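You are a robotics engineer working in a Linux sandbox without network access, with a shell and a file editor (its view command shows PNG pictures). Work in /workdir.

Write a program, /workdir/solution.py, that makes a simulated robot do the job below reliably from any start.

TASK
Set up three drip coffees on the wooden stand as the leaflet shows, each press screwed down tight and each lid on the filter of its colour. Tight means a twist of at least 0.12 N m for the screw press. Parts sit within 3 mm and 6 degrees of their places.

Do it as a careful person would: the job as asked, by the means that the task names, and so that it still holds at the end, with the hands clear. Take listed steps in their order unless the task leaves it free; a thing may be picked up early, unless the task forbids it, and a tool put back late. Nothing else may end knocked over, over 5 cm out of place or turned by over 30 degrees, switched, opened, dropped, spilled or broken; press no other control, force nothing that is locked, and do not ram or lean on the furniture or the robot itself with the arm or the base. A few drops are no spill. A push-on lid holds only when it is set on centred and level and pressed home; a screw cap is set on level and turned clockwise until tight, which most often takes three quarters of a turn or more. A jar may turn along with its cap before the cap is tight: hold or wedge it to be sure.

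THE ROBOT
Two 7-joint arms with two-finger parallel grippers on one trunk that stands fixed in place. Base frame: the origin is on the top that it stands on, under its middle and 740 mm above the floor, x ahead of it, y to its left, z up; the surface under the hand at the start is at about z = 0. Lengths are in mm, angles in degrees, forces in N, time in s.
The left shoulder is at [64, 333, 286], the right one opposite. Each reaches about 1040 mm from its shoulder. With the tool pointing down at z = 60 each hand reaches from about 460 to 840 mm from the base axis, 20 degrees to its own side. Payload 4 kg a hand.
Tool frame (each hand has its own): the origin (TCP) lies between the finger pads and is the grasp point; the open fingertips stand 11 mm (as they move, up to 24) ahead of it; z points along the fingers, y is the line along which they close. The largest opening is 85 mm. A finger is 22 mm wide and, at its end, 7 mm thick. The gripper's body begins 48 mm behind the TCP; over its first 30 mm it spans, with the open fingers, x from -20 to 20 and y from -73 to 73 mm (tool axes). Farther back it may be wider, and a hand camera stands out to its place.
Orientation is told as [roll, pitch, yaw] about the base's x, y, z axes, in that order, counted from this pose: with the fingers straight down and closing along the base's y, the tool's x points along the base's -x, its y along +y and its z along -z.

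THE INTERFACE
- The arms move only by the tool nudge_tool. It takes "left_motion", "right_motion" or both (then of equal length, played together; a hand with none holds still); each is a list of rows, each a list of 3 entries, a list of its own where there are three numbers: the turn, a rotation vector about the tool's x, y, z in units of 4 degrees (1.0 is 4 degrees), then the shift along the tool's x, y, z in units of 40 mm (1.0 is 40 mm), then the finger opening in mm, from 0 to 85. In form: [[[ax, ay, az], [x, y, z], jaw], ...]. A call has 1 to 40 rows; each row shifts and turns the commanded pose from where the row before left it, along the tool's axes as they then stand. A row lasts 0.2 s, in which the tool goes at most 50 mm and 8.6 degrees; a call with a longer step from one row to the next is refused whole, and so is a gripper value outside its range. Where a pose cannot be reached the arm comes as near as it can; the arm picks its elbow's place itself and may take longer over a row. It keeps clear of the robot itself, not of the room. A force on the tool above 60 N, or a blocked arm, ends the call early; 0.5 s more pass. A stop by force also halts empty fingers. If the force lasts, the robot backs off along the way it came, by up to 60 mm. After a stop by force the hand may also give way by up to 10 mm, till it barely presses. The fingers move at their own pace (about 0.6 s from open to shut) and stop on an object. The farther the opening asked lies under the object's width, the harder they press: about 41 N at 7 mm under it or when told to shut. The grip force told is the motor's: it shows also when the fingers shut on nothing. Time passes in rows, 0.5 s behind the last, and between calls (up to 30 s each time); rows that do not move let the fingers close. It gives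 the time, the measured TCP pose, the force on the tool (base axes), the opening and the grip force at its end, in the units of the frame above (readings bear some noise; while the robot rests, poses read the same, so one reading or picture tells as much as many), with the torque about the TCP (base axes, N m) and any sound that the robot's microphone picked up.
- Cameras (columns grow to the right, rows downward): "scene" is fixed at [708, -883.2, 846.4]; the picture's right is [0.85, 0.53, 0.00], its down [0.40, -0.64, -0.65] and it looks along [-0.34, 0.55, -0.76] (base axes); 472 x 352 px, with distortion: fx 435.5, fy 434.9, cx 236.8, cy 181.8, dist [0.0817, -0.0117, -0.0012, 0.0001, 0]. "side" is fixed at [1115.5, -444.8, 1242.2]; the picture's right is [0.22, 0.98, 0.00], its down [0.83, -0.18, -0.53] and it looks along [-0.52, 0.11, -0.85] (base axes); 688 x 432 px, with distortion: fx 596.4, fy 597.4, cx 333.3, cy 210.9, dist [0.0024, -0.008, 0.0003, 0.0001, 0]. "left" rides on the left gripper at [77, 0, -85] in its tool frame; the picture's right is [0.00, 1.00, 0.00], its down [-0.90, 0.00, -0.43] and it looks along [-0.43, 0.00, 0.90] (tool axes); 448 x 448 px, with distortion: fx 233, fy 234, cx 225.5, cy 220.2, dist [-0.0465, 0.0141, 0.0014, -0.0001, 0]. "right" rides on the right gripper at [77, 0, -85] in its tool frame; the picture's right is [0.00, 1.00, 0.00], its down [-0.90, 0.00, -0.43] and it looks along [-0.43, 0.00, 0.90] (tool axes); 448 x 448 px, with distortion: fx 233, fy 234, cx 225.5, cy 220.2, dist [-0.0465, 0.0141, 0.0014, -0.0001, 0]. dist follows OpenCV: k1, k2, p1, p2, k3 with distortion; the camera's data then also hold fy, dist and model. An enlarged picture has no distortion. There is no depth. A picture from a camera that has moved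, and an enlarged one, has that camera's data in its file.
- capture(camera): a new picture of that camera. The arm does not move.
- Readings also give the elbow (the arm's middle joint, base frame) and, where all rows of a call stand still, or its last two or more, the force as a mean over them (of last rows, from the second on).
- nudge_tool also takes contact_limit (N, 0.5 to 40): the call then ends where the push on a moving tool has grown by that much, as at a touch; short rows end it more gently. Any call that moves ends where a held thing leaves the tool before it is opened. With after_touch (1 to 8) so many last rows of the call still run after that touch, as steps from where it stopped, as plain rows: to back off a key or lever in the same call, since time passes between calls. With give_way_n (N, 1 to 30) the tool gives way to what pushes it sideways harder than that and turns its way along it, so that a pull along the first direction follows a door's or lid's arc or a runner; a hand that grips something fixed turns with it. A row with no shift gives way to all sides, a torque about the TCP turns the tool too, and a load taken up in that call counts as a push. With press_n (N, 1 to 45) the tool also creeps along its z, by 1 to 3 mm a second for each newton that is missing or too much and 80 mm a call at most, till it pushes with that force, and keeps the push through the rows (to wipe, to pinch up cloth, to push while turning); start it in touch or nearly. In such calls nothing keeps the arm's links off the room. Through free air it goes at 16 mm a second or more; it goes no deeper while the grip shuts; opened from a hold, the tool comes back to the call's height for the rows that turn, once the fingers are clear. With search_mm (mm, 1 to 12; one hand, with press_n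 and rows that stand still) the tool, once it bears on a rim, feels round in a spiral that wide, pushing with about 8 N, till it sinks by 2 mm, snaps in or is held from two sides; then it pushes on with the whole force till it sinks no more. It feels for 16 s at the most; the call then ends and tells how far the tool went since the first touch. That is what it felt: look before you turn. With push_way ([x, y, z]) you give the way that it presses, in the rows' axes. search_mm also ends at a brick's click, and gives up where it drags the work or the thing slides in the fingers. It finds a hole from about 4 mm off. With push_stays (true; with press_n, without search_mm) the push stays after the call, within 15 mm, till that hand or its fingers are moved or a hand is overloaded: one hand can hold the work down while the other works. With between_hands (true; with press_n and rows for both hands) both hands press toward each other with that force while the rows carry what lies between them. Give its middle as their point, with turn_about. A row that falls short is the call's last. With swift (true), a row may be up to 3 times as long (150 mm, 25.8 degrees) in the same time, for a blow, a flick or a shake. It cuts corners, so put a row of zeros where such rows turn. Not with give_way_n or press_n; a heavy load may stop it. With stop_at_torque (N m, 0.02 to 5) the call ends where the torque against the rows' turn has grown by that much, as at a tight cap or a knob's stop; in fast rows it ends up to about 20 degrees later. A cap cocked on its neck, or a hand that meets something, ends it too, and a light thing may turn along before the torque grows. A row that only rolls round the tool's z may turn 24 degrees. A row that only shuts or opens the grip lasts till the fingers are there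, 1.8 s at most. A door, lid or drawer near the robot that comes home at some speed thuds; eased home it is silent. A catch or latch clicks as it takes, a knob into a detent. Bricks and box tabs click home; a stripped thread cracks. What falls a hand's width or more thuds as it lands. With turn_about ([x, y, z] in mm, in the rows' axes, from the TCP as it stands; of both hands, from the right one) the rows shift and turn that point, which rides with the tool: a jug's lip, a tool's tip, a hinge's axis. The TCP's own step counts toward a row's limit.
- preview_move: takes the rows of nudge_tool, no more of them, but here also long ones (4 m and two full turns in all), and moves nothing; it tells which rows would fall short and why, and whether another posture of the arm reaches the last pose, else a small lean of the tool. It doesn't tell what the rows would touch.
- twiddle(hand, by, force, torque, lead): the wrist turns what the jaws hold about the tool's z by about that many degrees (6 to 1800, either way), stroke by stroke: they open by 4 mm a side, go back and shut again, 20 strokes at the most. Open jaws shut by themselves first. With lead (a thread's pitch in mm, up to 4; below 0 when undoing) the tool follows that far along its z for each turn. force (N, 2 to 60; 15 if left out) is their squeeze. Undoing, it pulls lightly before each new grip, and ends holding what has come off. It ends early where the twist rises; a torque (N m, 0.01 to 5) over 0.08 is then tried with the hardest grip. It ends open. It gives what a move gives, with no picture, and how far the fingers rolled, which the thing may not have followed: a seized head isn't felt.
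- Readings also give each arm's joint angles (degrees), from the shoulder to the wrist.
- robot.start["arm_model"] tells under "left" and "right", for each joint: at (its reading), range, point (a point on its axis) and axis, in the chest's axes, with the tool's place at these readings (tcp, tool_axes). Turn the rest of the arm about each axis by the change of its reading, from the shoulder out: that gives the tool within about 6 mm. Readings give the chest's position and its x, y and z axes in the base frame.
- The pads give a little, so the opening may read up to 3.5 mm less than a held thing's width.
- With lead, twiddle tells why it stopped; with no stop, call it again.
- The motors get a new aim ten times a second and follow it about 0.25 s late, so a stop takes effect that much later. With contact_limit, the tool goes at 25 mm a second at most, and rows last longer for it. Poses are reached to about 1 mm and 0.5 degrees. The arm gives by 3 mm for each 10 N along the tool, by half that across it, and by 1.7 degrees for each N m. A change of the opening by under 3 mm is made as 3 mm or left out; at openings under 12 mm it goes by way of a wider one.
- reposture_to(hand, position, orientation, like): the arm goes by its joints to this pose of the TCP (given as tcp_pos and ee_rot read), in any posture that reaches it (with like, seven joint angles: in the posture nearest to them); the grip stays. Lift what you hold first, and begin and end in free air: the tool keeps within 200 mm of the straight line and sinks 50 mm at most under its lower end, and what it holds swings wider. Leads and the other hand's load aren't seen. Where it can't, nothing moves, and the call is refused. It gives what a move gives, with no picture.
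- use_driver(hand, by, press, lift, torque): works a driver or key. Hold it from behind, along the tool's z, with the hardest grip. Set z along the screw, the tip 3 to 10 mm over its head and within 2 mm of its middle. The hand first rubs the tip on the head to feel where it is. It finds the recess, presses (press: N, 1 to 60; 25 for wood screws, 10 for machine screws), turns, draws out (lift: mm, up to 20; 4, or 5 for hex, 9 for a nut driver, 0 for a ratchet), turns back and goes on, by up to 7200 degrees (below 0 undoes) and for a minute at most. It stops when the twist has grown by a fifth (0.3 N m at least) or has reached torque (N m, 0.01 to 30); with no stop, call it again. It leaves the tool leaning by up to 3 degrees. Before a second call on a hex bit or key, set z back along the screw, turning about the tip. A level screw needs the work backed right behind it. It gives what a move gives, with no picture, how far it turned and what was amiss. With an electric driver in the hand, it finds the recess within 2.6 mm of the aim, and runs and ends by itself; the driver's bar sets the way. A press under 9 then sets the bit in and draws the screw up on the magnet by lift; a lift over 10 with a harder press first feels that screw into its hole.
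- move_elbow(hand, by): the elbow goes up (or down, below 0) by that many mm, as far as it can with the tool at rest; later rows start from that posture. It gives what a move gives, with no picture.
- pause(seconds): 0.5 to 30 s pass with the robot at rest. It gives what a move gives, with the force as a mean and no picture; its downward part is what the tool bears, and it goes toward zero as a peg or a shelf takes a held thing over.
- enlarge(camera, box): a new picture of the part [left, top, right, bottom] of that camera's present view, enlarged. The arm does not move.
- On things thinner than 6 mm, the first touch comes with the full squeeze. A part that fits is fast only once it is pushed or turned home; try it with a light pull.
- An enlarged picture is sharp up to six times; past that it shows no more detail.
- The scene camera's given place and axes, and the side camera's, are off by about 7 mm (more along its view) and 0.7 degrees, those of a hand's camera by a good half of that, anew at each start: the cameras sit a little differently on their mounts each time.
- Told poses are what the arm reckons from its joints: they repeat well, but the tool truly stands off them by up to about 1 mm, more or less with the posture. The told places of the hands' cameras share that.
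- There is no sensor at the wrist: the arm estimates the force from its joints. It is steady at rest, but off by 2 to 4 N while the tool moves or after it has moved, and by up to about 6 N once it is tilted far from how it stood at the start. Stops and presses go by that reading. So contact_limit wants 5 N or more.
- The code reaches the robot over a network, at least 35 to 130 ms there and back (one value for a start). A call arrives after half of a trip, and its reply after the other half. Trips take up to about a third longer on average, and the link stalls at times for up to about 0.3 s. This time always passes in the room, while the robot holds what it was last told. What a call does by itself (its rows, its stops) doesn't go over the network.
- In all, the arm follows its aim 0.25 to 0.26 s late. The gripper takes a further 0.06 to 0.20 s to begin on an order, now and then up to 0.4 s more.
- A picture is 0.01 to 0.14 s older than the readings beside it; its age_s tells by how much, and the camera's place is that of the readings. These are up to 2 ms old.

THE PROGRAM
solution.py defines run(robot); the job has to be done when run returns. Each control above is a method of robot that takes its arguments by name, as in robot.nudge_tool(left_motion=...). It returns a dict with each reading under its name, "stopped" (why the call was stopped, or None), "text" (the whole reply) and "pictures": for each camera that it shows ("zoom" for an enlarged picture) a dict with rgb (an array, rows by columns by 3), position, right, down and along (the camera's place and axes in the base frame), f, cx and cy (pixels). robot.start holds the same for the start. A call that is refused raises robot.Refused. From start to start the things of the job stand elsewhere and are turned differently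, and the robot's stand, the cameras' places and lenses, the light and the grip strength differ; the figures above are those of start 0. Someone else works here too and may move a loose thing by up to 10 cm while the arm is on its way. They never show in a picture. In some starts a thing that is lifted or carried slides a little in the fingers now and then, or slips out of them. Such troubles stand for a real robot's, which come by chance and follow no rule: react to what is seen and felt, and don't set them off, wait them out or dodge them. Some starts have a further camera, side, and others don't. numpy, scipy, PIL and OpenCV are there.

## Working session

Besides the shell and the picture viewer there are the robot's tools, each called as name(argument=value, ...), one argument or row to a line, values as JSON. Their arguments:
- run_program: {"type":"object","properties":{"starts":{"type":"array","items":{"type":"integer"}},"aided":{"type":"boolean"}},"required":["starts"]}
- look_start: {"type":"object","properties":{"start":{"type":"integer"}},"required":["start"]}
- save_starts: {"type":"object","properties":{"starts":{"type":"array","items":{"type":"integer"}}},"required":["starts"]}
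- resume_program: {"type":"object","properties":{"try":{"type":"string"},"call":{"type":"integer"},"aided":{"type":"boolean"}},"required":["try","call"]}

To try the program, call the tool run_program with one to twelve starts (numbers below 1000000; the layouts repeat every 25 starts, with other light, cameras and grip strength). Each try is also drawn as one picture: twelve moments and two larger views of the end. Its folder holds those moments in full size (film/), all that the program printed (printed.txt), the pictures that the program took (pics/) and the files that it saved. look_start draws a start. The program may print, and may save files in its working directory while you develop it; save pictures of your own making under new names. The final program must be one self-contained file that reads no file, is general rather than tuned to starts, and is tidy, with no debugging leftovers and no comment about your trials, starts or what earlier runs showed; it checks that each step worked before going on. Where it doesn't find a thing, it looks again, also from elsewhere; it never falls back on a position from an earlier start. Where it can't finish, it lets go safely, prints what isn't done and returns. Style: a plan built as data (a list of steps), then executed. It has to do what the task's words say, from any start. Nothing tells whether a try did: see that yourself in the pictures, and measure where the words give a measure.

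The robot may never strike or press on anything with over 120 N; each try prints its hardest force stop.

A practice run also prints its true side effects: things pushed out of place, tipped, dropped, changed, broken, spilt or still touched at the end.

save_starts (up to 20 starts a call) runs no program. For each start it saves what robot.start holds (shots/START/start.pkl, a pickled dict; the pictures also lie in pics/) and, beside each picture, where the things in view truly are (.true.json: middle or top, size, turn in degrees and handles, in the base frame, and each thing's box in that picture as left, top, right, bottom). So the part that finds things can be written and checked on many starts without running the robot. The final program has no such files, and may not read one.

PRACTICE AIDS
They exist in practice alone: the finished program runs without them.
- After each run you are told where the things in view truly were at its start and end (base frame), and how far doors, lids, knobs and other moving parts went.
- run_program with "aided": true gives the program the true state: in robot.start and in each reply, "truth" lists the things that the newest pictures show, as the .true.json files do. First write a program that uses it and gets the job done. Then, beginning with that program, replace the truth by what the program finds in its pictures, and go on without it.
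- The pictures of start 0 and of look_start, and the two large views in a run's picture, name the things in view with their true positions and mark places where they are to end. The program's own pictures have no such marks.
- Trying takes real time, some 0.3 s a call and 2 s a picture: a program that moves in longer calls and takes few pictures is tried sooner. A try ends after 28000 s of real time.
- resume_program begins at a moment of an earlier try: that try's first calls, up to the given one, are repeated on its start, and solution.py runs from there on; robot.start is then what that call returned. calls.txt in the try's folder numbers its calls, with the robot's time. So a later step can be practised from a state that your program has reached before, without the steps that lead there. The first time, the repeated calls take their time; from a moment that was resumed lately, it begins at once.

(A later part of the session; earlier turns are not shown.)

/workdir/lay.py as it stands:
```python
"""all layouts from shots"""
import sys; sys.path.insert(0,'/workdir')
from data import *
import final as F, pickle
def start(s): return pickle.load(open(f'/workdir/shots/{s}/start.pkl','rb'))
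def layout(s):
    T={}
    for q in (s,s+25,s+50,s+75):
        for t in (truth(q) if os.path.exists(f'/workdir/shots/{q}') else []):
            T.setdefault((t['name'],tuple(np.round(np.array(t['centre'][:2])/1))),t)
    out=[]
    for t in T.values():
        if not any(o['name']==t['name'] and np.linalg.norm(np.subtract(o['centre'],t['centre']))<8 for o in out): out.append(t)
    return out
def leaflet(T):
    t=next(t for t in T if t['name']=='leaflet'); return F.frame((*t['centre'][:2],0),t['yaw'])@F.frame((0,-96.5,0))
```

```bash
cd /workdir && cat src/p2_see.py | sed -n 331,620p
```

```text
def visible_edges(view, edges, pose, hiders=()):
    """The edges that neither the gripper nor one of the cylinders (pose, radius, height) hides."""
    points = apply(pose, edges[:, :3])
    shown = view.shows(points)
    for hider in hiders:
        shown &= ~behind(view, points, *hider)
    return edges[shown]


# ------------------------------------------------------------------ finding things

def level_grid(xs, ys, height):
    x, y = np.meshgrid(xs, ys)
    return np.dstack([x, y, np.full(x.shape, height)])


class Layer:
    """A picture laid out on a level plane under its camera."""
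    OFFSETS = level_grid(span(60, 2), span(60, 2), 0)
    RADII, DOUBLED = norm(OFFSETS, axis=2), 2 * np.arctan2(OFFSETS[..., 1], OFFSETS[..., 0])

    def __init__(self, view, height):
        self.points = level_grid(span(550, 2), span(550, 2), height) + view.pose[:3, 3] * [1, 1, 0]
        self.view, self.pixels, self.shown = view, view.project(self.points), view.shows(self.points).astype(np.float32)

    def mean_over(self, values, kernel):
        cover = cv2.filter2D(self.shown, -1, abs(kernel) / abs(kernel).sum())
        return cv2.filter2D(values * self.shown, -1, kernel / abs(kernel).sum()) / np.maximum(cover, 0.7)

    def roundness(self, radius):
        """How well the edges run along a circle round each point."""
        field = doubled_angles(cv2.GaussianBlur(sample(self.view.lab, self.pixels), (0, 0), 0.7), 3.0)
        band = np.exp(-(self.RADII - radius) ** 2 / 2)
        return np.maximum(self.mean_over(field[..., 0], band * np.cos(self.DOUBLED))
                          + self.mean_over(field[..., 1], band * np.sin(self.DOUBLED)), 0) * 2 / np.pi

    def filled(self, mask, inner, outer):
        """How much of a band round each point is of a material."""
        band = 1.0 * ((self.RADII >= inner) & (self.RADII < outer))
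        return self.mean_over(sample(self.view.masks[mask], self.pixels), band)

    def peaks(self, score):
        """The cells, with their places on the table, where a score is highest; the best first."""
        cells = map(tuple, np.argwhere((score > 0.15) & (score == maximum_filter(score, 41))))
        return [(cell, frame(self.points[cell] * [1, 1, 0])) for cell in sorted(cells, key=lambda cell: -score[cell])]


def spot_things(view):
    """All upright parts on the table that a whole picture shows, the plainest first."""
    names, maps = [], []
    for kind, shape in KINDS.items():
        radius, height = shape.rings[0]
        layer = Layer(view, height)
        roundness = layer.roundness(radius)
        if kind == "filter":
            roundness = np.sqrt(roundness * Layer(view, shape.height).roundness(29.0))
        for colour in ("",) if kind in PALE_KINDS else COLOURS:
            inside = layer.filled(colour or "pale", radius - 12, radius - 2)
            around = layer.filled(colour or "pale", radius + 3, radius + 12)
            names.append((kind, colour))
            maps.append(roundness * np.maximum(inside - 0.6 * around, 0))
    which = np.argmax(maps, axis=0)
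    return [Thing(*names[which[cell]], pose) for cell, pose in layer.peaks(np.max(maps, axis=0))]


def spot_patches(view, kind, colour):
    """The places on the table where a whole picture shows a lone patch of a part's material."""
    layer, mask = Layer(view, LIES[kind][0].middle), colour or "pale"
    score = (layer.filled(mask, 0, 16) - layer.filled(mask, 48, 60)) * layer.filled("table", 48, 60)
    return [pose for _, pose in layer.peaks(score)]


def votes(views, mask, points):
    """From -1 to 1, how surely the views show a material at these points."""
    shown = [view.TRUST * view.shows(points) for view in views]
    return sum(seen * (2 * view.look_up(mask, points) - 1) for view, seen in zip(views, shown)) / (sum(shown) + 0.3)


def find_layout(views, probes):
    """The pose on the table at which probes (mask, weight, level points) agree best with the views, and how well."""
    xs, ys, rough = 350 + span(800, 8), span(960, 8), []
    layers = [weight * votes(views, mask, level_grid(xs, ys, points[0][2])) for mask, weight, points in probes]
    for yaw in range(0, 360, 4):
        score = 0
        for layer, (_, _, points) in zip(layers, probes):
            half = int(norm(points, axis=1).max() / 8) + 1
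            kernel = np.zeros((2 * half + 1, 2 * half + 1))
            cells = np.round(apply(frame(yaw=yaw), points)[:, :2] / 8).astype(int) + half
            np.add.at(kernel, (cells[:, 1], cells[:, 0]), 1 / len(points))
            score = score + cv2.filter2D(layer, -1, kernel, borderType=cv2.BORDER_CONSTANT)
        row, column = np.unravel_index(score.argmax(), score.shape)
        rough.append((score[row, column], xs[column], ys[row], yaw))
    _, x, y, yaw = max(rough)
    poses = grid_of_poses(frame((x, y, 0), yaw), span(15, 3), span(15, 3), yaw=span(4, 1))
    scores = sum(weight * votes(views, mask, apply(poses, points)).mean(axis=1) for mask, weight, points in probes)
    return poses[scores.argmax()], scores.max() / sum(abs(weight) for _, weight, _ in probes)


def find_stand(views):
    """The stand's likeliest pose, and how well it agrees with the views."""
    x, y = STAND_HALF
    return find_layout(views, [("wood", 1, outline(rectangle(x - 8, y - 8, STAND_TOP))[:, :3]),
                               ("wood", -1, outline(rectangle(x + 18, y + 18, STAND_TOP / 2))[:, :3])])


def fit_stand(view, guess, hiders):
    """The stand's exact pose near a guess, and the share of its edges that agree."""
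    edges = visible_edges(view, STAND_EDGES, guess, hiders)
    if len(edges) < 60:
        return guess, 0.0
    rough = best_match(view, edges[::2], grid_of_poses(guess, span(20, 2), span(20, 2), yaw=span(6, 1)), 1.2)
    pose, agreement = fit_edges(view, edges, rough, np.array([20, 20, 0.5, 0.1, 0.1, 5]), (4, 2.5, 2.5))
    return level(pose, 0), agreement


def find_leaflet(views):
    """The leaflet, by its print and by the table's edge behind it; None if it does not show."""
    def row(left, right, up, back=0):
        return on_leaflet(np.linspace(left, right, 30), up) + [0, back, 0]

    pose, agreement = find_layout(views, [
        ("print", 1, row(0.3, 0.91, 0.17)), ("print", 1, row(0.3, 0.91, 0.245)), ("print", 1, row(-0.33, 0.15, 0.14)),
        ("pale", 1, row(-0.95, 0.95, 0.04)), ("pale", 1, row(0.3, 0.95, 0.33)), ("pale", 1, row(-0.95, -0.4, 0.5)),
        ("table", 1, row(-1, 1, 0, -14)), ("table", -1, row(-2.6, 2.6, 0, 260)),
        ("table", 1, np.vstack([row(-2.6, -1.5, 0, 170), row(1.5, 2.6, 0, 170)]))])
    return pose if agreement > 0.25 else None


def read_colour_order(views, leaflet):
    """The colours from left to right in the leaflet's picture from above."""
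    shares = np.zeros((3, 3))
    for place, across in enumerate((0.39, 0.605, 0.825)):
        points = apply(leaflet, on_leaflet(across + span(0.06, 0.01), 0.207 + span(0.04, 0.01)[:, None]))
        for view in views:
            shares[place] += [np.mean(view.shows(points) * view.look_up(colour, points)) for colour in COLOURS]
    order = [COLOURS[k] for k in shares.argmax(axis=1)]
    return order if len(set(order)) == 3 and shares.max(axis=1).min() > 0.3 else None


# ------------------------------------------------------------------ measuring things

STANDING = np.array([20.0, 20.0, 4.0, 1.5, 1.5, 0.01])
RESTING = np.array([20.0, 20.0, 0.5, 0.3, 0.3, 0.01])
TILTED = np.array([20.0, 20.0, 4.0, 8.0, 8.0, 0.01])
HELD = np.array([20.0, 3.0, 20.0, 3.0, 10.0, 0.01])


def locate(view, kind, poses, slack, hiders=()):
    """Searches the poses for a part and fits it. Gives its pose and the share of its edges that agree."""
    shape, middle = KINDS[kind], poses[len(poses) // 2]

    def edges_at(pose):
        return visible_edges(view, shape.edges, pose, [*hiders, (pose, *shape.core)])

    if len(edges_at(middle)) < 0.25 * len(shape.edges):
        return middle, 0.0
    guesses = middle, best_match(view, edges_at(middle)[::len(shape.rings) // 2 + 1], poses, 0.5)
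    return max((fit_edges(view, edges_at(pose), pose, slack) for pose in guesses), key=lambda fit: fit[1])


def dark_dots(view, scale):
    """The pixels of dark dots of the size of a press's holes."""
    light = view.lab[..., 0]
    filled = closed(light, 1.3 * scale + 1)
    _, _, boxes, centres = cv2.connectedComponentsWithStats((filled - light > 0.17 * filled + 3).astype(np.uint8))
    dot = (boxes[:, 2:4].max(axis=1) < 2.2 * scale + 3) & (boxes[:, 2:4].min(axis=1) > 0.5 * scale)
    return np.vstack([centres[dot], [-1e4, -1e4]])


def locate_holes(view, poses, slack, holes=PRESS_HOLES):
    """Searches the poses for a press by the holes in its disc. Gives its pose and how many holes agree."""
    scale = view.scale(poses[len(poses) // 2][:3, 3])
    dots = cKDTree(dark_dots(view, scale))
    off = dots.query(view.project(apply(poses, holes)))[0] / scale
    pose, move = poses[np.exp(-off ** 2).sum(axis=1).argmax()], np.zeros(6)

    def pixels(six):
        return view.project(apply(pose @ small_move(six), holes))

    for window in (1.5, 0.8, 0.5):
        off, nearest = dots.query(pixels(move))
        near = off < window * scale
        move = least_squares(
            lambda six: np.r_[(pixels(six) - dots.data[nearest])[near].ravel() / scale, 0.2 * six / slack],
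            move, loss="soft_l1", f_scale=0.15, x_scale=slack).x
    return pose @ small_move(move), near.sum()


def find_press(view, pose, depth):
    """A press near a pose, turned in any way; None if no holes show there."""
    poses = grid_of_poses(pose, span(1, 1), span(1, 1), span(depth, 2), span(90, 2))
    pose, holes = locate_holes(view, poses, np.array([5.0, 5.0, depth + 1, 1.0, 1.0, 5.0]))
    return pose if holes >= 12 else None


def find_held(view, kind, pose, turn, slack):
    """A part that is held at this turn and may have swung, or slid by up to slack; None if it is not there."""
    shape, slides = KINDS[kind], np.arange(-max(round(slack), 12), 13)
    if kind == "press":
        pivot = frame((0, 0, shape.height))
        poses = grid_of_poses(pose @ pivot, x=span(8, 1), y=span(1, 1), z=slides, pitch=span(12, 2)) @ inv(pivot)
        pose, holes = locate_holes(view, poses, HELD, apply(frame(yaw=-turn), PRESS_HOLES))
        return pose if holes >= 12 else None
    edges = visible_edges(view, ring(*shape.rings[0]), pose, [(pose, *shape.core)])
    pose = best_match(view, edges, grid_of_poses(pose, span(12, 1), span(5, 1), slides), 0.5)
    pose, pivot = fit_edges(view, edges, pose, STANDING)[0], frame((0, 0, shape.rings[0][1]))
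    poses = grid_of_poses(pose @ pivot, x=span(1.5, 0.5), z=span(3, 0.5), pitch=span(14, 1), roll=span(5, 1))
    pose, agreement = locate(view, kind, poses @ inv(pivot), HELD)
    return pose if agreement > 0.5 else None


def ear_turn(view, pose):
    """By how much a filter's black ears are turned from the pose's x axis; None if they do not show."""
    scale = view.scale(pose[:3, 3] + EAR_HEIGHT * UP)
    black = closed(1 - closed(1 - view.masks["black"], 0.5 * scale), 4 * scale)     # without specks and glints
    rings = [ring(radius, EAR_HEIGHT, count=360)[:, :3] for radius in EAR_RADIUS + span(3, 1.5)]
    points = apply(pose, np.vstack(rings))
    shown = (view.shows(points) & ~behind(view, points, pose, *KINDS["filter"].core)).reshape(-1, 360)
    dark, shown = (shown * sample(black, view.project(points)).reshape(-1, 360)).mean(axis=0), shown.mean(axis=0)
    off = abs(wrap(np.arange(360) - np.arange(360)[:, None]))
    peak = (((off < 9) - 0.5 * ((off > 14) & (off < 24))) @ dark).reshape(2, 180).sum(axis=0).argmax()
    ears = off[[peak, peak + 180]] < 14
    weights = dark * ears[ears @ shown > (ears @ shown).max() - 1].sum(axis=0)
    if weights.sum() < 7:
        return None
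    return wrap(peak + weights @ wrap(np.arange(360) - peak, 180) / weights.sum(), 180)


def find_part(view, kind, poses, slack, hiders=()):
    """A part among the poses, with its x axis along a filter's ears or a press's tab; None if it is not there."""
    pose, agreement = locate(view, kind, poses, slack, hiders)
    if agreement < 0.55 or kind == "lid" and view.look_up("print", apply(pose, ring(18, 19)[:, :3])).mean() < 0.75:
        return None
    if kind == "filter":
        turn = ear_turn(view, pose)
        return None if turn is None else pose @ frame(yaw=turn)
    return find_press(view, pose, 0) if kind == "press" else pose


def find_seated(view, kind, pose):
    """A part that has been set down about here, even if it lies cocked; None if it is not there."""
    if kind == "press":
        return find_press(view, pose, 8)
    upright = grid_of_poses(pose, span(6, 1), span(6, 1), span(4, 2))
    cocked = grid_of_poses(shifted(pose, 4 * UP), span(6, 1.5), span(6, 1.5), span(4, 2), span(90, 30), span(12, 4))
    found = find_part(view, kind, upright, TILTED)
    return find_part(view, kind, cocked, TILTED) if found is None else found


def find_fallen(view, kind, colour, place):
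    """A part that has fallen over near a place, from a picture taken straight above; None if there is none."""
    fits = [(0.45, None)]
    for lie in LIES[kind]:
        part = lying(kind, lie.tilt, lie.middle)
        edges = np.c_[apply(part, lie.edges[:, :3]), lie.edges[:, 3:] @ part[:3, :3].T]
        pose = best_match(view, edges[::2], grid_of_poses(place, span(42, 3), span(42, 3), yaw=range(0, 360, 6)), 1.5)
        pose = best_match(view, edges, grid_of_poses(pose, span(4, 1), span(4, 1), yaw=span(8, 2)), 0.6)
        pose, agreement = fit_edges(view, edges, pose, np.array([20.0, 20.0, 2.0, 0.5, 3.0, 10.0]))
        inside = view.look_up(colour or "pale", apply(pose @ part, [(0, 0, height) for height in range(10, 22)])).mean()
        around = view.look_up("table", apply(pose, ring(2 * lie.middle, 0)[:, :3])).mean()
        if abs(pose[2, 3]) < 7 and inside > 0.4 and agreement + around / 2 > 0.75:
            fits.append((agreement, pose @ part))
    return max(fits, key=lambda fit: fit[0])[1]


def identify(view, spot):
    """The part that an enlarged picture shows at a spotted place, or None."""
    eye, seen = view.pose[:3, 3], apply(spot.pose, [0, 0, KINDS[spot.kind].rings[0][1]])
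    for kind in (spot.kind,) if spot.colour else ("press", "glass"):
        place = eye + (seen - eye) * (eye[2] - KINDS[kind].rings[0][1]) / (eye[2] - seen[2])
        poses = grid_of_poses(frame(place * [1, 1, 0]), span(7, 1), span(7, 1), span(12, 4))
        pose = find_part(view, kind, poses, STANDING)
        if pose is not None:
            return Thing(kind, spot.colour, level(pose, 0))
    return None


def solve_mounting(sightings, part):
    """The camera's error on its mount, from (view, edges found) of one upright part; also the misfit left."""
    def misfits(values):
        correction, pose = small_move(values[:6]), shifted(part, (*values[6:], 0))
        return np.concatenate([misfit(view, view.pose @ correction, pose, found) for view, found in sightings]
                              + [values[:6] / [8, 8, 8, 0.8, 0.8, 0.8]])

    fit = least_squares(misfits, np.zeros(8), loss="soft_l1", f_scale=0.2)
    return small_move(fit.x[:6]), np.percentile(abs(fit.fun), 75)
```

```bash
cd /workdir; (python3 mock.py rand 60 110 > tmp/mock60.txt 2>&1 &) ; cat lg.sh; cat tmp/offs.py
```

```text
#!/bin/sh
# lg.sh run from to [width]: log lines between call numbers
awk -v a=$2 -v b=$3 '$1+0>0{n=$1+0} n>=a && n<=b' runs/$1/lines.txt | grep -v "capture\|enlarge" | sed "s/{'stopped.*/STOP/; s/ q \[.*\]//; s/{'contact_limit': 7}/feel/; s/, /,/g" | cut -c1-${4:-140}
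import sys; sys.path.insert(0,'/workdir')
import numpy as np
from data import *
rows=[]
for d in sys.argv[1:]:
    L=loadlog('runs/'+d); T={}
    tr=[r['truth'] for n,k,r in L if r.get('truth')]
    last={}
    # newest truth of everything
    S=None; parts=[]
    for t in tr[-14:]:
        for x in t:
            if x['name']=='coffee stand': S=x
            else:
                parts=[p for p in parts if not(p['name']==x['name'] and (x['name'][:4] in('red ','gold','teal') or np.hypot(*np.subtract(p['centre'][:2],x['centre'][:2]))<20))]+[x]
    if S is None: continue
    G=[p for p in parts if 'glass' in p['name'] and p['foot_top_z'][0]>5]
    if len(G)<3: print(d,'glasses',len(G)); continue
    c=np.array(S['centre'][:2]); yaw=np.radians(S['yaw']); u=np.array([np.cos(yaw),np.sin(yaw)]); R=np.array([u,[-u[1],u[0]]])
    s=f"{d} stand {c} {S['yaw']}"
    for x in(-115,0,115):
        s+=' |'
        for kind in('glass','drip filter','lid'):
            P=[R@(np.array(p['centre'][:2])-c)-[x,0] for p in parts if p['name'].endswith(kind)]
            P=[p for p in P if np.hypot(*p)<20]
            if P: s+=f" {P[-1][0]:+.1f},{P[-1][1]:+.1f}"; rows.append((kind,x,*P[-1]))
    print(s)
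for kind in('glass','drip filter','lid'):
    A=np.array([r[1:] for r in rows if r[0]==kind]); n=np.hypot(A[:,1],A[:,2])
    print(kind,len(A),'mean',A[:,1:].mean(0).round(2),'sd',A[:,1:].std(0).round(2),'p50 %.1f p90 %.1f max %.1f'%(np.median(n),np.percentile(n,90),n.max()))
```

run_program(
  starts=[226,227,228,229,231,232,233,234,235,236,237,238],
  aided=true,
)

```text
start 226: the program ran to its end; ended at 686 s after 369 calls; force stops 0; side effects: none; picture: runs/043_start226/film.png
truly, at the start (base frame, mm): coffee stand middle [339.0, -184.0, 11.0], turned -46.0 degrees; milk glass middle [346.0, -4.0, 43.0], turned 64.0 degrees; red drip filter middle [200.0, 47.0, 30.0], turned 115.0 degrees; red filter lid middle [737.0, -272.0, 17.0], turned 58.0 degrees; milk glass middle [430.0, -109.0, 43.0], turned -96.0 degrees; gold drip filter middle [173.0, 199.0, 30.0], turned -45.0 degrees; gold filter lid middle [704.0, -452.0, 17.0], turned 154.0 degrees; milk glass middle [413.0, 73.0, 43.0], turned 139.0 degrees; teal drip filter middle [130.0, -178.0, 30.0], turned -118.0 degrees; teal filter lid middle [469.0, -472.0, 17.0], turned -106.0 degrees; screw press middle [527.0, -187.0, 23.0], turned -49.0 degrees; screw press middle [393.0, -381.0, 23.0], turned 142.0 degrees; screw press middle [541.0, -77.0, 23.0], turned 62.0 degrees; leaflet middle [589.0, 130.0, 133.0], turned -47.0 degrees
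truly, at the end (base frame, mm): coffee stand middle [339.0, -184.0, 11.0], turned -47.0 degrees; milk glass middle [282.0, 83.0, 30.0], turned 26.0 degrees; red drip filter middle [187.0, 45.0, 30.0], turned 109.0 degrees; red filter lid middle [737.0, -272.0, 17.0], turned 58.0 degrees; milk glass middle [260.0, -101.0, 53.0], turned -111.0 degrees; gold drip filter middle [339.0, -185.0, 119.0], turned -48.0 degrees; gold filter lid middle [339.0, -185.0, 160.0], turned -161.0 degrees; milk glass middle [339.0, -185.0, 53.0], turned 91.0 degrees; teal drip filter middle [130.0, -178.0, 30.0], turned -118.0 degrees; teal filter lid middle [469.0, -472.0, 17.0], turned -106.0 degrees; screw press middle [527.0, -187.0, 23.0], turned -49.0 degrees; screw press middle [393.0, -381.0, 23.0], turned 142.0 degrees; screw press middle [339.0, -185.0, 133.0], turned -22.0 degrees
set glass 3 in place: the right arm was stopped: stopped in row 9 (right hand): the held thing left the tool; the commanded pose is now the measured one
set glass 3 in place: no hand gets at the glass
set glass 3 in place: no hand gets at the glass
set glass 3 in place: no hand gets at the glass
set glass 3 in place: no hand gets at the glass
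set glass 3 in place: no hand gets at the glass
set glass 3 in place: no hand gets at the glass
set glass 3 in place: no hand gets at the glass
set glass 3 in place: no hand gets at the glass
set glass 3 in place: no hand gets at the glass
set filter 1 in place: no hand gets at the red filter
set filter 1 in place: no hand gets at the red filter
set filter 1 in place: no hand gets at the red filter
set filter 1 in place: no hand gets at the red filter
set filter 1 in place: no hand gets at the red filter
set filter 1 in place: no hand gets at the red filter
set filter 1 in place: no hand gets at the red filter
set filter 1 in place: no hand gets at the red filter
set filter 1 in place: no hand gets at the red filter
set filter 1 in place: no hand gets at the red filter
Press 2 is tight, with a twist of 0.24 N m.
Not done: set glass 3 in place; set filter 1 in place; set filter 3 in place; set press 1 in place; screw press 1 tight; set press 3 in place; screw press 3 tight; set lid 1 in place; set lid 3 in place

start 227: the program ran to its end; ended at 1351 s after 794 calls; force stops 0; side effects: none; picture: runs/043_start227/film.png
truly, at the start (base frame, mm): coffee stand middle [360.0, -206.0, 11.0], turned -45.0 degrees; milk glass middle [439.0, -130.0, 43.0], turned -134.0 degrees; red drip filter middle [150.0, 98.0, 30.0], turned 29.0 degrees; red filter lid middle [800.0, -186.0, 17.0], turned 61.0 degrees; milk glass middle [483.0, -29.0, 43.0], turned 123.0 degrees; gold drip filter middle [359.0, 57.0, 30.0], turned -19.0 degrees; gold filter lid middle [578.0, -478.0, 17.0], turned -93.0 degrees; milk glass middle [300.0, -389.0, 43.0], turned -118.0 degrees; teal drip filter middle [151.0, -203.0, 30.0], turned 128.0 degrees; teal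 filter lid middle [552.0, -350.0, 17.0], turned 128.0 degrees; screw press middle [409.0, -414.0, 23.0], turned 31.0 degrees; screw press middle [647.0, -305.0, 23.0], turned -13.0 degrees; screw press middle [742.0, -426.0, 23.0], turned 116.0 degrees; leaflet middle [615.0, 87.0, 133.0], turned -45.0 degrees
truly, at the end (base frame, mm): coffee stand middle [361.0, -205.0, 11.0], turned -45.0 degrees; milk glass middle [361.0, -205.0, 53.0], turned -174.0 degrees; red drip filter middle [280.0, -124.0, 119.0], turned 134.0 degrees; red filter lid middle [279.0, -124.0, 160.0], turned 151.0 degrees; milk glass middle [280.0, -124.0, 53.0], turned 107.0 degrees; gold drip filter middle [361.0, -205.0, 119.0], turned -46.0 degrees; gold filter lid middle [361.0, -205.0, 160.0], turned -48.0 degrees; milk glass middle [442.0, -286.0, 53.0], turned -120.0 degrees; teal drip filter middle [442.0, -286.0, 119.0], turned 135.0 degrees; teal filter lid middle [442.0, -285.0, 160.0], turned 128.0 degrees; screw press middle [361.0, -205.0, 133.0], turned 14.0 degrees; screw press middle [280.0, -124.0, 133.0], turned 163.0 degrees; screw press middle [442.0, -286.0, 133.0], turned -165.0 degrees
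Press 1 is tight, with a twist of 0.20 N m.
Press 2 is tight, with a twist of 0.20 N m.
Press 3 is tight, with a twist of 0.24 N m.
All three coffees are set up.

start 228: the program ran to its end; ended at 1343 s after 817 calls; force stops 0; side effects: none; picture: runs/043_start228/film.png
truly, at the start (base frame, mm): coffee stand middle [289.0, -135.0, 11.0], turned -45.0 degrees; milk glass middle [424.0, 83.0, 43.0], turned 44.0 degrees; red drip filter middle [113.0, 47.0, 30.0], turned -34.0 degrees; red filter lid middle [640.0, -192.0, 17.0], turned -139.0 degrees; milk glass middle [330.0, 149.0, 43.0], turned -146.0 degrees; gold drip filter middle [200.0, 239.0, 30.0], turned -64.0 degrees; gold filter lid middle [438.0, -104.0, 17.0], turned -40.0 degrees; milk glass middle [515.0, -12.0, 43.0], turned 59.0 degrees; teal drip filter middle [359.0, -26.0, 30.0], turned -138.0 degrees; teal filter lid middle [220.0, -274.0, 17.0], turned -124.0 degrees; screw press middle [453.0, -466.0, 23.0], turned 81.0 degrees; screw press middle [449.0, -323.0, 23.0], turned 75.0 degrees; screw press middle [558.0, -87.0, 23.0], turned -41.0 degrees; leaflet middle [555.0, 172.0, 133.0], turned -46.0 degrees
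truly, at the end (base frame, mm): coffee stand middle [290.0, -134.0, 11.0], turned -45.0 degrees; milk glass middle [290.0, -134.0, 53.0], turned -2.0 degrees; red drip filter middle [209.0, -52.0, 119.0], turned -46.0 degrees; red filter lid middle [209.0, -51.0, 160.0], turned -94.0 degrees; milk glass middle [372.0, -215.0, 53.0], turned 154.0 degrees; gold drip filter middle [290.0, -134.0, 119.0], turned -46.0 degrees; gold filter lid middle [290.0, -134.0, 160.0], turned -25.0 degrees; milk glass middle [210.0, -52.0, 53.0], turned 63.0 degrees; teal drip filter middle [373.0, -215.0, 119.0], turned -46.0 degrees; teal filter lid middle [372.0, -214.0, 160.0], turned -109.0 degrees; screw press middle [290.0, -134.0, 133.0], turned -31.0 degrees; screw press middle [373.0, -215.0, 133.0], turned 119.0 degrees; screw press middle [209.0, -52.0, 133.0], turned -17.0 degrees
Press 1 is tight, with a twist of 0.25 N m.
Press 2 is tight, with a twist of 0.19 N m.
Press 3 is tight, with a twist of 0.26 N m.
set lid 2 in place: the gold lid is not where it was
All three coffees are set up.

start 229: the program ran to its end; ended at 1390 s after 815 calls; force stops 0; side effects: none; picture: runs/043_start229/film.png
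truly, at the start (base frame, mm): coffee stand middle [289.0, -206.0, 11.0], turned -45.0 degrees; milk glass middle [45.0, -159.0, 43.0], turned 86.0 degrees; red drip filter middle [126.0, -5.0, 30.0], turned 46.0 degrees; red filter lid middle [593.0, -199.0, 17.0], turned -91.0 degrees; milk glass middle [494.0, -342.0, 43.0], turned -12.0 degrees; gold drip filter middle [395.0, -80.0, 30.0], turned -66.0 degrees; gold filter lid middle [491.0, -481.0, 17.0], turned -126.0 degrees; milk glass middle [243.0, -347.0, 43.0], turned 41.0 degrees; teal drip filter middle [300.0, 93.0, 30.0], turned -61.0 degrees; teal filter lid middle [562.0, -406.0, 17.0], turned -45.0 degrees; screw press middle [468.0, -621.0, 23.0], turned -127.0 degrees; screw press middle [290.0, -461.0, 23.0], turned -50.0 degrees; screw press middle [669.0, -421.0, 23.0], turned 171.0 degrees; leaflet middle [636.0, 0.0, 133.0], turned -45.0 degrees
truly, at the end (base frame, mm): coffee stand middle [290.0, -205.0, 11.0], turned -45.0 degrees; milk glass middle [210.0, -123.0, 53.0], turned 138.0 degrees; red drip filter middle [209.0, -122.0, 119.0], turned -46.0 degrees; red filter lid middle [209.0, -122.0, 160.0], turned -46.0 degrees; milk glass middle [291.0, -205.0, 53.0], turned -22.0 degrees; gold drip filter middle [290.0, -204.0, 119.0], turned -47.0 degrees; gold filter lid middle [290.0, -203.0, 160.0], turned -81.0 degrees; milk glass middle [372.0, -286.0, 53.0], turned 33.0 degrees; teal drip filter middle [371.0, -285.0, 119.0], turned -46.0 degrees; teal filter lid middle [372.0, -285.0, 160.0], turned -15.0 degrees; screw press middle [290.0, -204.0, 133.0], turned -122.0 degrees; screw press middle [371.0, -285.0, 133.0], turned 119.0 degrees; screw press middle [209.0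, -122.0, 133.0], turned 119.0 degrees
Press 1 is tight, with a twist of 0.19 N m.
Press 2 is tight, with a twist of 0.17 N m.
Press 3 is tight, with a twist of 0.27 N m.
All three coffees are set up.

start 231: the program ran to its end; ended at 1384 s after 836 calls; force stops 0; side effects: none; picture: runs/043_start231/film.png
truly, at the start (base frame, mm): coffee stand middle [372.0, -203.0, 11.0], turned -47.0 degrees; milk glass middle [210.0, -217.0, 43.0], turned -174.0 degrees; red drip filter middle [130.0, -82.0, 30.0], turned 126.0 degrees; red filter lid middle [582.0, -217.0, 17.0], turned 43.0 degrees; milk glass middle [735.0, -299.0, 43.0], turned -95.0 degrees; gold drip filter middle [226.0, 105.0, 30.0], turned 23.0 degrees; gold filter lid middle [507.0, -464.0, 17.0], turned -163.0 degrees; milk glass middle [493.0, -14.0, 43.0], turned 45.0 degrees; teal drip filter middle [302.0, -308.0, 30.0], turned 49.0 degrees; teal filter lid middle [642.0, -519.0, 17.0], turned -98.0 degrees; screw press middle [379.0, -420.0, 23.0], turned 63.0 degrees; screw press middle [572.0, -376.0, 23.0], turned 137.0 degrees; screw press middle [431.0, -91.0, 23.0], turned -156.0 degrees; leaflet middle [631.0, 71.0, 133.0], turned -46.0 degrees
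truly, at the end (base frame, mm): coffee stand middle [372.0, -202.0, 11.0], turned -47.0 degrees; milk glass middle [372.0, -202.0, 53.0], turned -176.0 degrees; red drip filter middle [295.0, -118.0, 119.0], turned 132.0 degrees; red filter lid middle [295.0, -118.0, 160.0], turned 73.0 degrees; milk glass middle [450.0, -286.0, 53.0], turned -114.0 degrees; gold drip filter middle [372.0, -201.0, 119.0], turned -48.0 degrees; gold filter lid middle [372.0, -201.0, 160.0], turned -133.0 degrees; milk glass middle [295.0, -119.0, 53.0], turned 13.0 degrees; teal drip filter middle [450.0, -285.0, 119.0], turned -49.0 degrees; teal filter lid middle [450.0, -285.0, 160.0], turned -83.0 degrees; screw press middle [450.0, -285.0, 133.0], turned 101.0 degrees; screw press middle [295.0, -118.0, 133.0], turned -78.0 degrees; screw press middle [372.0, -201.0, 133.0], turned 179.0 degrees
set glass 3 in place: the glass is not where it was
set filter 1 in place: the left arm was stopped: stopped in row 4 (left hand): the held thing left the tool; the commanded pose is now the measured one
Press 1 is tight, with a twist of 0.25 N m.
Press 2 is tight, with a twist of 0.23 N m.
Press 3 is tight, with a twist of 0.21 N m.
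All three coffees are set up.

start 232: the program ran to its end; ended at 1379 s after 807 calls; force stops 0; side effects: none; picture: runs/043_start232/film.png
truly, at the start (base frame, mm): coffee stand middle [358.0, -192.0, 11.0], turned -48.0 degrees; milk glass middle [328.0, 28.0, 43.0], turned 6.0 degrees; red drip filter middle [110.0, 119.0, 30.0], turned 119.0 degrees; red filter lid middle [587.0, -246.0, 17.0], turned -148.0 degrees; milk glass middle [398.0, -57.0, 43.0], turned 165.0 degrees; gold drip filter middle [275.0, 217.0, 30.0], turned 47.0 degrees; gold filter lid middle [212.0, -407.0, 17.0], turned 180.0 degrees; milk glass middle [499.0, -160.0, 43.0], turned -23.0 degrees; teal drip filter middle [142.0, -180.0, 30.0], turned 27.0 degrees; teal filter lid middle [746.0, -285.0, 17.0], turned 50.0 degrees; screw press middle [651.0, -470.0, 23.0], turned -3.0 degrees; screw press middle [553.0, -437.0, 23.0], turned 112.0 degrees; screw press middle [680.0, -345.0, 23.0], turned 121.0 degrees; leaflet middle [621.0, 85.0, 133.0], turned -42.0 degrees
truly, at the end (base frame, mm): coffee stand middle [359.0, -193.0, 11.0], turned -48.0 degrees; milk glass middle [437.0, -278.0, 53.0], turned -58.0 degrees; red drip filter middle [283.0, -109.0, 119.0], turned 131.0 degrees; red filter lid middle [284.0, -109.0, 160.0], turned -118.0 degrees; milk glass middle [283.0, -108.0, 53.0], turned 130.0 degrees; gold drip filter middle [359.0, -194.0, 119.0], turned -48.0 degrees; gold filter lid middle [359.0, -194.0, 160.0], turned -150.0 degrees; milk glass middle [359.0, -193.0, 53.0], turned -44.0 degrees; teal drip filter middle [437.0, -278.0, 119.0], turned 131.0 degrees; teal filter lid middle [437.0, -278.0, 160.0], turned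 65.0 degrees; screw press middle [359.0, -194.0, 133.0], turned -3.0 degrees; screw press middle [283.0, -109.0, 133.0], turned -79.0 degrees; screw press middle [437.0, -278.0, 133.0], turned -154.0 degrees
Press 1 is tight, with a twist of 0.20 N m.
Press 2 is tight, with a twist of 0.17 N m.
Press 3 is tight, with a twist of 0.24 N m.
All three coffees are set up.

start 233: the program ran to its end; ended at 1378 s after 821 calls; force stops 0; side effects: none; picture: runs/043_start233/film.png
truly, at the start (base frame, mm): coffee stand middle [302.0, -123.0, 11.0], turned -45.0 degrees; milk glass middle [285.0, 71.0, 43.0], turned -42.0 degrees; red drip filter middle [161.0, 196.0, 30.0], turned 33.0 degrees; red filter lid middle [485.0, -486.0, 17.0], turned -130.0 degrees; milk glass middle [130.0, -193.0, 43.0], turned -38.0 degrees; gold drip filter middle [395.0, 19.0, 30.0], turned -108.0 degrees; gold filter lid middle [509.0, -277.0, 17.0], turned -130.0 degrees; milk glass middle [241.0, -433.0, 43.0], turned -126.0 degrees; teal drip filter middle [106.0, 86.0, 30.0], turned -132.0 degrees; teal filter lid middle [613.0, -227.0, 17.0], turned -165.0 degrees; screw press middle [271.0, -340.0, 23.0], turned -49.0 degrees; screw press middle [386.0, -360.0, 23.0], turned -74.0 degrees; screw press middle [765.0, -266.0, 23.0], turned -139.0 degrees; leaflet middle [577.0, 141.0, 133.0], turned -43.0 degrees
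truly, at the end (base frame, mm): coffee stand middle [303.0, -122.0, 11.0], turned -45.0 degrees; milk glass middle [223.0, -39.0, 53.0], turned -15.0 degrees; red drip filter middle [223.0, -38.0, 119.0], turned 134.0 degrees; red filter lid middle [223.0, -38.0, 160.0], turned -55.0 degrees; milk glass middle [303.0, -122.0, 53.0], turned -140.0 degrees; gold drip filter middle [303.0, -122.0, 119.0], turned -47.0 degrees; gold filter lid middle [303.0, -122.0, 160.0], turned -85.0 degrees; milk glass middle [386.0, -203.0, 53.0], turned -102.0 degrees; teal drip filter middle [386.0, -204.0, 119.0], turned 134.0 degrees; teal filter lid middle [386.0, -204.0, 160.0], turned -165.0 degrees; screw press middle [303.0, -122.0, 133.0], turned 58.0 degrees; screw press middle [223.0, -38.0, 133.0], turned 164.0 degrees; screw press middle [386.0, -204.0, 133.0], turned -121.0 degrees
calibrate the left camera: the gold filter is not where it was
Press 1 is tight, with a twist of 0.21 N m.
screw press 2 tight: the filter does not show round the fingers
Press 2 is tight, with a twist of 0.26 N m.
Press 3 is tight, with a twist of 0.21 N m.
All three coffees are set up.

start 234: the program ran to its end; ended at 1475 s after 884 calls; force stops 0; side effects: none; picture: runs/043_start234/film.png
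truly, at the start (base frame, mm): coffee stand middle [297.0, -211.0, 11.0], turned -44.0 degrees; milk glass middle [506.0, -121.0, 43.0], turned -121.0 degrees; red drip filter middle [149.0, 47.0, 30.0], turned -47.0 degrees; red filter lid middle [579.0, -524.0, 17.0], turned 10.0 degrees; milk glass middle [415.0, -46.0, 43.0], turned -47.0 degrees; gold drip filter middle [330.0, 44.0, 30.0], turned 36.0 degrees; gold filter lid middle [319.0, -543.0, 17.0], turned -37.0 degrees; milk glass middle [546.0, -352.0, 43.0], turned 91.0 degrees; teal drip filter middle [19.0, -152.0, 30.0], turned -60.0 degrees; teal filter lid middle [289.0, -414.0, 17.0], turned -53.0 degrees; screw press middle [228.0, -328.0, 23.0], turned -24.0 degrees; screw press middle [648.0, -282.0, 23.0], turned 45.0 degrees; screw press middle [461.0, -210.0, 23.0], turned -4.0 degrees; leaflet middle [573.0, 65.0, 133.0], turned -45.0 degrees
truly, at the end (base frame, mm): coffee stand middle [298.0, -210.0, 11.0], turned -44.0 degrees; milk glass middle [297.0, -209.0, 53.0], turned -158.0 degrees; red drip filter middle [215.0, -129.0, 119.0], turned -46.0 degrees; red filter lid middle [215.0, -129.0, 160.0], turned 71.0 degrees; milk glass middle [215.0, -130.0, 53.0], turned -95.0 degrees; gold drip filter middle [298.0, -208.0, 119.0], turned -44.0 degrees; gold filter lid middle [298.0, -208.0, 160.0], turned 39.0 degrees; milk glass middle [380.0, -289.0, 53.0], turned 77.0 degrees; teal drip filter middle [379.0, -289.0, 119.0], turned -45.0 degrees; teal filter lid middle [379.0, -289.0, 160.0], turned -38.0 degrees; screw press middle [379.0, -289.0, 133.0], turned -56.0 degrees; screw press middle [215.0, -129.0, 133.0], turned 104.0 degrees; screw press middle [298.0,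 -208.0, 133.0], turned 1.0 degrees
Press 1 is tight, with a twist of 0.21 N m.
Press 2 is tight, with a twist of 0.24 N m.
set press 3 in place: the right arm was stopped: stopped in row 17 (right hand): the held thing left the tool; the commanded pose is now the measured one
set press 3 in place: the right arm was stopped: stopped in row 7 (right hand): the held thing left the tool; the commanded pose is now the measured one
Press 3 is tight, with a twist of 0.24 N m.
All three coffees are set up.

start 235: the program ran to its end; ended at 1390 s after 819 calls; force stops 0; side effects: none; picture: runs/043_start235/film.png
truly, at the start (base frame, mm): coffee stand middle [363.0, -179.0, 11.0], turned -44.0 degrees; milk glass middle [408.0, -37.0, 43.0], turned -142.0 degrees; red drip filter middle [192.0, 16.0, 30.0], turned 94.0 degrees; red filter lid middle [693.0, -475.0, 17.0], turned -48.0 degrees; milk glass middle [350.0, -368.0, 43.0], turned 44.0 degrees; gold drip filter middle [309.0, 183.0, 30.0], turned -40.0 degrees; gold filter lid middle [489.0, -407.0, 17.0], turned -100.0 degrees; milk glass middle [520.0, -129.0, 43.0], turned -38.0 degrees; teal drip filter middle [90.0, -108.0, 30.0], turned 148.0 degrees; teal filter lid middle [552.0, -538.0, 17.0], turned -22.0 degrees; screw press middle [592.0, -199.0, 23.0], turned -13.0 degrees; screw press middle [751.0, -250.0, 23.0], turned 44.0 degrees; screw press middle [645.0, -301.0, 23.0], turned 49.0 degrees; leaflet middle [661.0, 60.0, 133.0], turned -45.0 degrees
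truly, at the end (base frame, mm): coffee stand middle [363.0, -178.0, 11.0], turned -45.0 degrees; milk glass middle [281.0, -97.0, 53.0], turned 175.0 degrees; red drip filter middle [280.0, -98.0, 119.0], turned -46.0 degrees; red filter lid middle [281.0, -97.0, 160.0], turned 11.0 degrees; milk glass middle [445.0, -259.0, 53.0], turned 33.0 degrees; gold drip filter middle [364.0, -178.0, 119.0], turned -46.0 degrees; gold filter lid middle [364.0, -179.0, 160.0], turned -55.0 degrees; milk glass middle [364.0, -178.0, 53.0], turned -76.0 degrees; teal drip filter middle [445.0, -259.0, 119.0], turned -47.0 degrees; teal filter lid middle [445.0, -259.0, 160.0], turned 23.0 degrees; screw press middle [280.0, -98.0, 133.0], turned -16.0 degrees; screw press middle [445.0, -259.0, 133.0], turned -137.0 degrees; screw press middle [364.0, -178.0, 133.0], turned 136.0 degrees
calibrate the left camera: the red filter is not where it was
Press 1 is tight, with a twist of 0.21 N m.
Press 2 is tight, with a twist of 0.24 N m.
Press 3 is tight, with a twist of 0.21 N m.
All three coffees are set up.

start 236: the program ran to its end; ended at 1437 s after 870 calls; force stops 0; side effects: none; picture: runs/043_start236/film.png
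truly, at the start (base frame, mm): coffee stand middle [360.0, -206.0, 11.0], turned -45.0 degrees; milk glass middle [405.0, 17.0, 43.0], turned -113.0 degrees; red drip filter middle [208.0, 34.0, 30.0], turned 112.0 degrees; red filter lid middle [793.0, -250.0, 17.0], turned -53.0 degrees; milk glass middle [556.0, -403.0, 43.0], turned -124.0 degrees; gold drip filter middle [332.0, 207.0, 30.0], turned -177.0 degrees; gold filter lid middle [448.0, -501.0, 17.0], turned 100.0 degrees; milk glass middle [393.0, -411.0, 43.0], turned 34.0 degrees; teal drip filter middle [101.0, -187.0, 30.0], turned 59.0 degrees; teal filter lid middle [572.0, -603.0, 17.0], turned -104.0 degrees; screw press middle [506.0, -155.0, 23.0], turned -125.0 degrees; screw press middle [680.0, -378.0, 23.0], turned -166.0 degrees; screw press middle [625.0, -204.0, 23.0], turned -156.0 degrees; leaflet middle [636.0, 87.0, 133.0], turned -44.0 degrees
truly, at the end (base frame, mm): coffee stand middle [360.0, -205.0, 11.0], turned -45.0 degrees; milk glass middle [279.0, -124.0, 53.0], turned -144.0 degrees; red drip filter middle [279.0, -124.0, 119.0], turned 134.0 degrees; red filter lid middle [279.0, -124.0, 160.0], turned -82.0 degrees; milk glass middle [360.0, -206.0, 53.0], turned -112.0 degrees; gold drip filter middle [360.0, -207.0, 119.0], turned 134.0 degrees; gold filter lid middle [360.0, -207.0, 160.0], turned 146.0 degrees; milk glass middle [441.0, -287.0, 53.0], turned 28.0 degrees; teal drip filter middle [441.0, -288.0, 119.0], turned 133.0 degrees; teal filter lid middle [440.0, -287.0, 160.0], turned -74.0 degrees; screw press middle [360.0, -207.0, 133.0], turned 164.0 degrees; screw press middle [441.0, -288.0, 133.0], turned -60.0 degrees; screw press middle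 [279.0, -124.0, 133.0], turned -76.0 degrees
set filter 2 in place: the right arm was stopped: stopped in row 5 (right hand): the held thing left the tool; the commanded pose is now the measured one
Press 1 is tight, with a twist of 0.20 N m.
Press 2 is tight, with a twist of 0.24 N m.
set press 3 in place: the right arm was stopped: stopped in row 4 (right hand): the held thing left the tool; the commanded pose is now the measured one
Press 3 is tight, with a twist of 0.24 N m.
All three coffees are set up.

start 237: the program ran to its end; ended at 1312 s after 809 calls; force stops 0; side effects: none; picture: runs/043_start237/film.png
truly, at the start (base frame, mm): coffee stand middle [376.0, -210.0, 11.0], turned -49.0 degrees; milk glass middle [393.0, 55.0, 43.0], turned -103.0 degrees; red drip filter middle [218.0, 26.0, 30.0], turned -104.0 degrees; red filter lid middle [649.0, -324.0, 17.0], turned -40.0 degrees; milk glass middle [293.0, -324.0, 43.0], turned 52.0 degrees; gold drip filter middle [288.0, 199.0, 30.0], turned -69.0 degrees; gold filter lid middle [488.0, -490.0, 17.0], turned 162.0 degrees; milk glass middle [539.0, -191.0, 43.0], turned -58.0 degrees; teal drip filter middle [135.0, -176.0, 30.0], turned -111.0 degrees; teal filter lid middle [609.0, -431.0, 17.0], turned -51.0 degrees; screw press middle [371.0, -400.0, 23.0], turned 93.0 degrees; screw press middle [783.0, -360.0, 23.0], turned 172.0 degrees; screw press middle [519.0, -80.0, 23.0], turned -179.0 degrees; leaflet middle [653.0, 54.0, 133.0], turned -40.0 degrees
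truly, at the end (base frame, mm): coffee stand middle [376.0, -210.0, 11.0], turned -49.0 degrees; milk glass middle [300.0, -123.0, 53.0], turned -137.0 degrees; red drip filter middle [299.0, -123.0, 119.0], turned -49.0 degrees; red filter lid middle [300.0, -123.0, 160.0], turned 5.0 degrees; milk glass middle [452.0, -295.0, 53.0], turned 32.0 degrees; gold drip filter middle [375.0, -209.0, 119.0], turned -50.0 degrees; gold filter lid middle [376.0, -209.0, 160.0], turned -168.0 degrees; milk glass middle [376.0, -210.0, 53.0], turned -74.0 degrees; teal drip filter middle [452.0, -295.0, 119.0], turned 130.0 degrees; teal filter lid middle [451.0, -296.0, 160.0], turned -36.0 degrees; screw press middle [375.0, -209.0, 133.0], turned -64.0 degrees; screw press middle [452.0, -295.0, 133.0], turned 131.0 degrees; screw press middle [299.0, -123.0, 133.0], turned -65.0 degrees
set glass 1 in place: the glass is not where it was
Press 1 is tight, with a twist of 0.23 N m.
Press 2 is tight, with a twist of 0.19 N m.
Press 3 is tight, with a twist of 0.23 N m.
All three coffees are set up.

start 238: the program ran to its end; ended at 1534 s after 868 calls; force stops 0; side effects: none; picture: runs/043_start238/film.png
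truly, at the start (base frame, mm): coffee stand middle [282.0, -281.0, 11.0], turned 118.0 degrees; milk glass middle [510.0, -83.0, 43.0], turned -73.0 degrees; red drip filter middle [237.0, 125.0, 30.0], turned 128.0 degrees; red filter lid middle [742.0, -251.0, 17.0], turned -7.0 degrees; milk glass middle [489.0, -235.0, 43.0], turned -164.0 degrees; gold drip filter middle [410.0, 5.0, 30.0], turned -163.0 degrees; gold filter lid middle [412.0, -525.0, 17.0], turned -60.0 degrees; milk glass middle [614.0, -183.0, 43.0], turned 103.0 degrees; teal drip filter middle [95.0, -97.0, 30.0], turned -93.0 degrees; teal filter lid middle [572.0, -523.0, 17.0], turned 139.0 degrees; screw press middle [472.0, -449.0, 23.0], turned -152.0 degrees; screw press middle [800.0, -430.0, 23.0], turned -97.0 degrees; screw press middle [610.0, -347.0, 23.0], turned 140.0 degrees; leaflet middle [658.0, 68.0, 133.0], turned -45.0 degrees
truly, at the end (base frame, mm): coffee stand middle [282.0, -281.0, 11.0], turned 118.0 degrees; milk glass middle [334.0, -384.0, 53.0], turned -135.0 degrees; red drip filter middle [333.0, -383.0, 119.0], turned 116.0 degrees; red filter lid middle [333.0, -383.0, 160.0], turned -22.0 degrees; milk glass middle [281.0, -282.0, 53.0], turned 162.0 degrees; gold drip filter middle [281.0, -282.0, 119.0], turned 117.0 degrees; gold filter lid middle [282.0, -282.0, 160.0], turned -15.0 degrees; milk glass middle [228.0, -181.0, 53.0], turned -174.0 degrees; teal drip filter middle [228.0, -181.0, 119.0], turned -64.0 degrees; teal filter lid middle [228.0, -182.0, 160.0], turned -160.0 degrees; screw press middle [281.0, -282.0, 133.0], turned 176.0 degrees; screw press middle [228.0, -181.0, 133.0], turned 85.0 degrees; screw press middle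 [333.0, -383.0, 133.0], turned -94.0 degrees
set filter 2 in place: the left arm was stopped: stopped in row 14 (left hand): the held thing left the tool; the commanded pose is now the measured one
set filter 3 in place: the left arm was stopped: stopped in row 4 (left hand): the held thing left the tool; the commanded pose is now the measured one
Press 1 is tight, with a twist of 0.19 N m.
Press 2 is tight, with a twist of 0.21 N m.
Press 3 is tight, with a twist of 0.22 N m.
All three coffees are set up.
```

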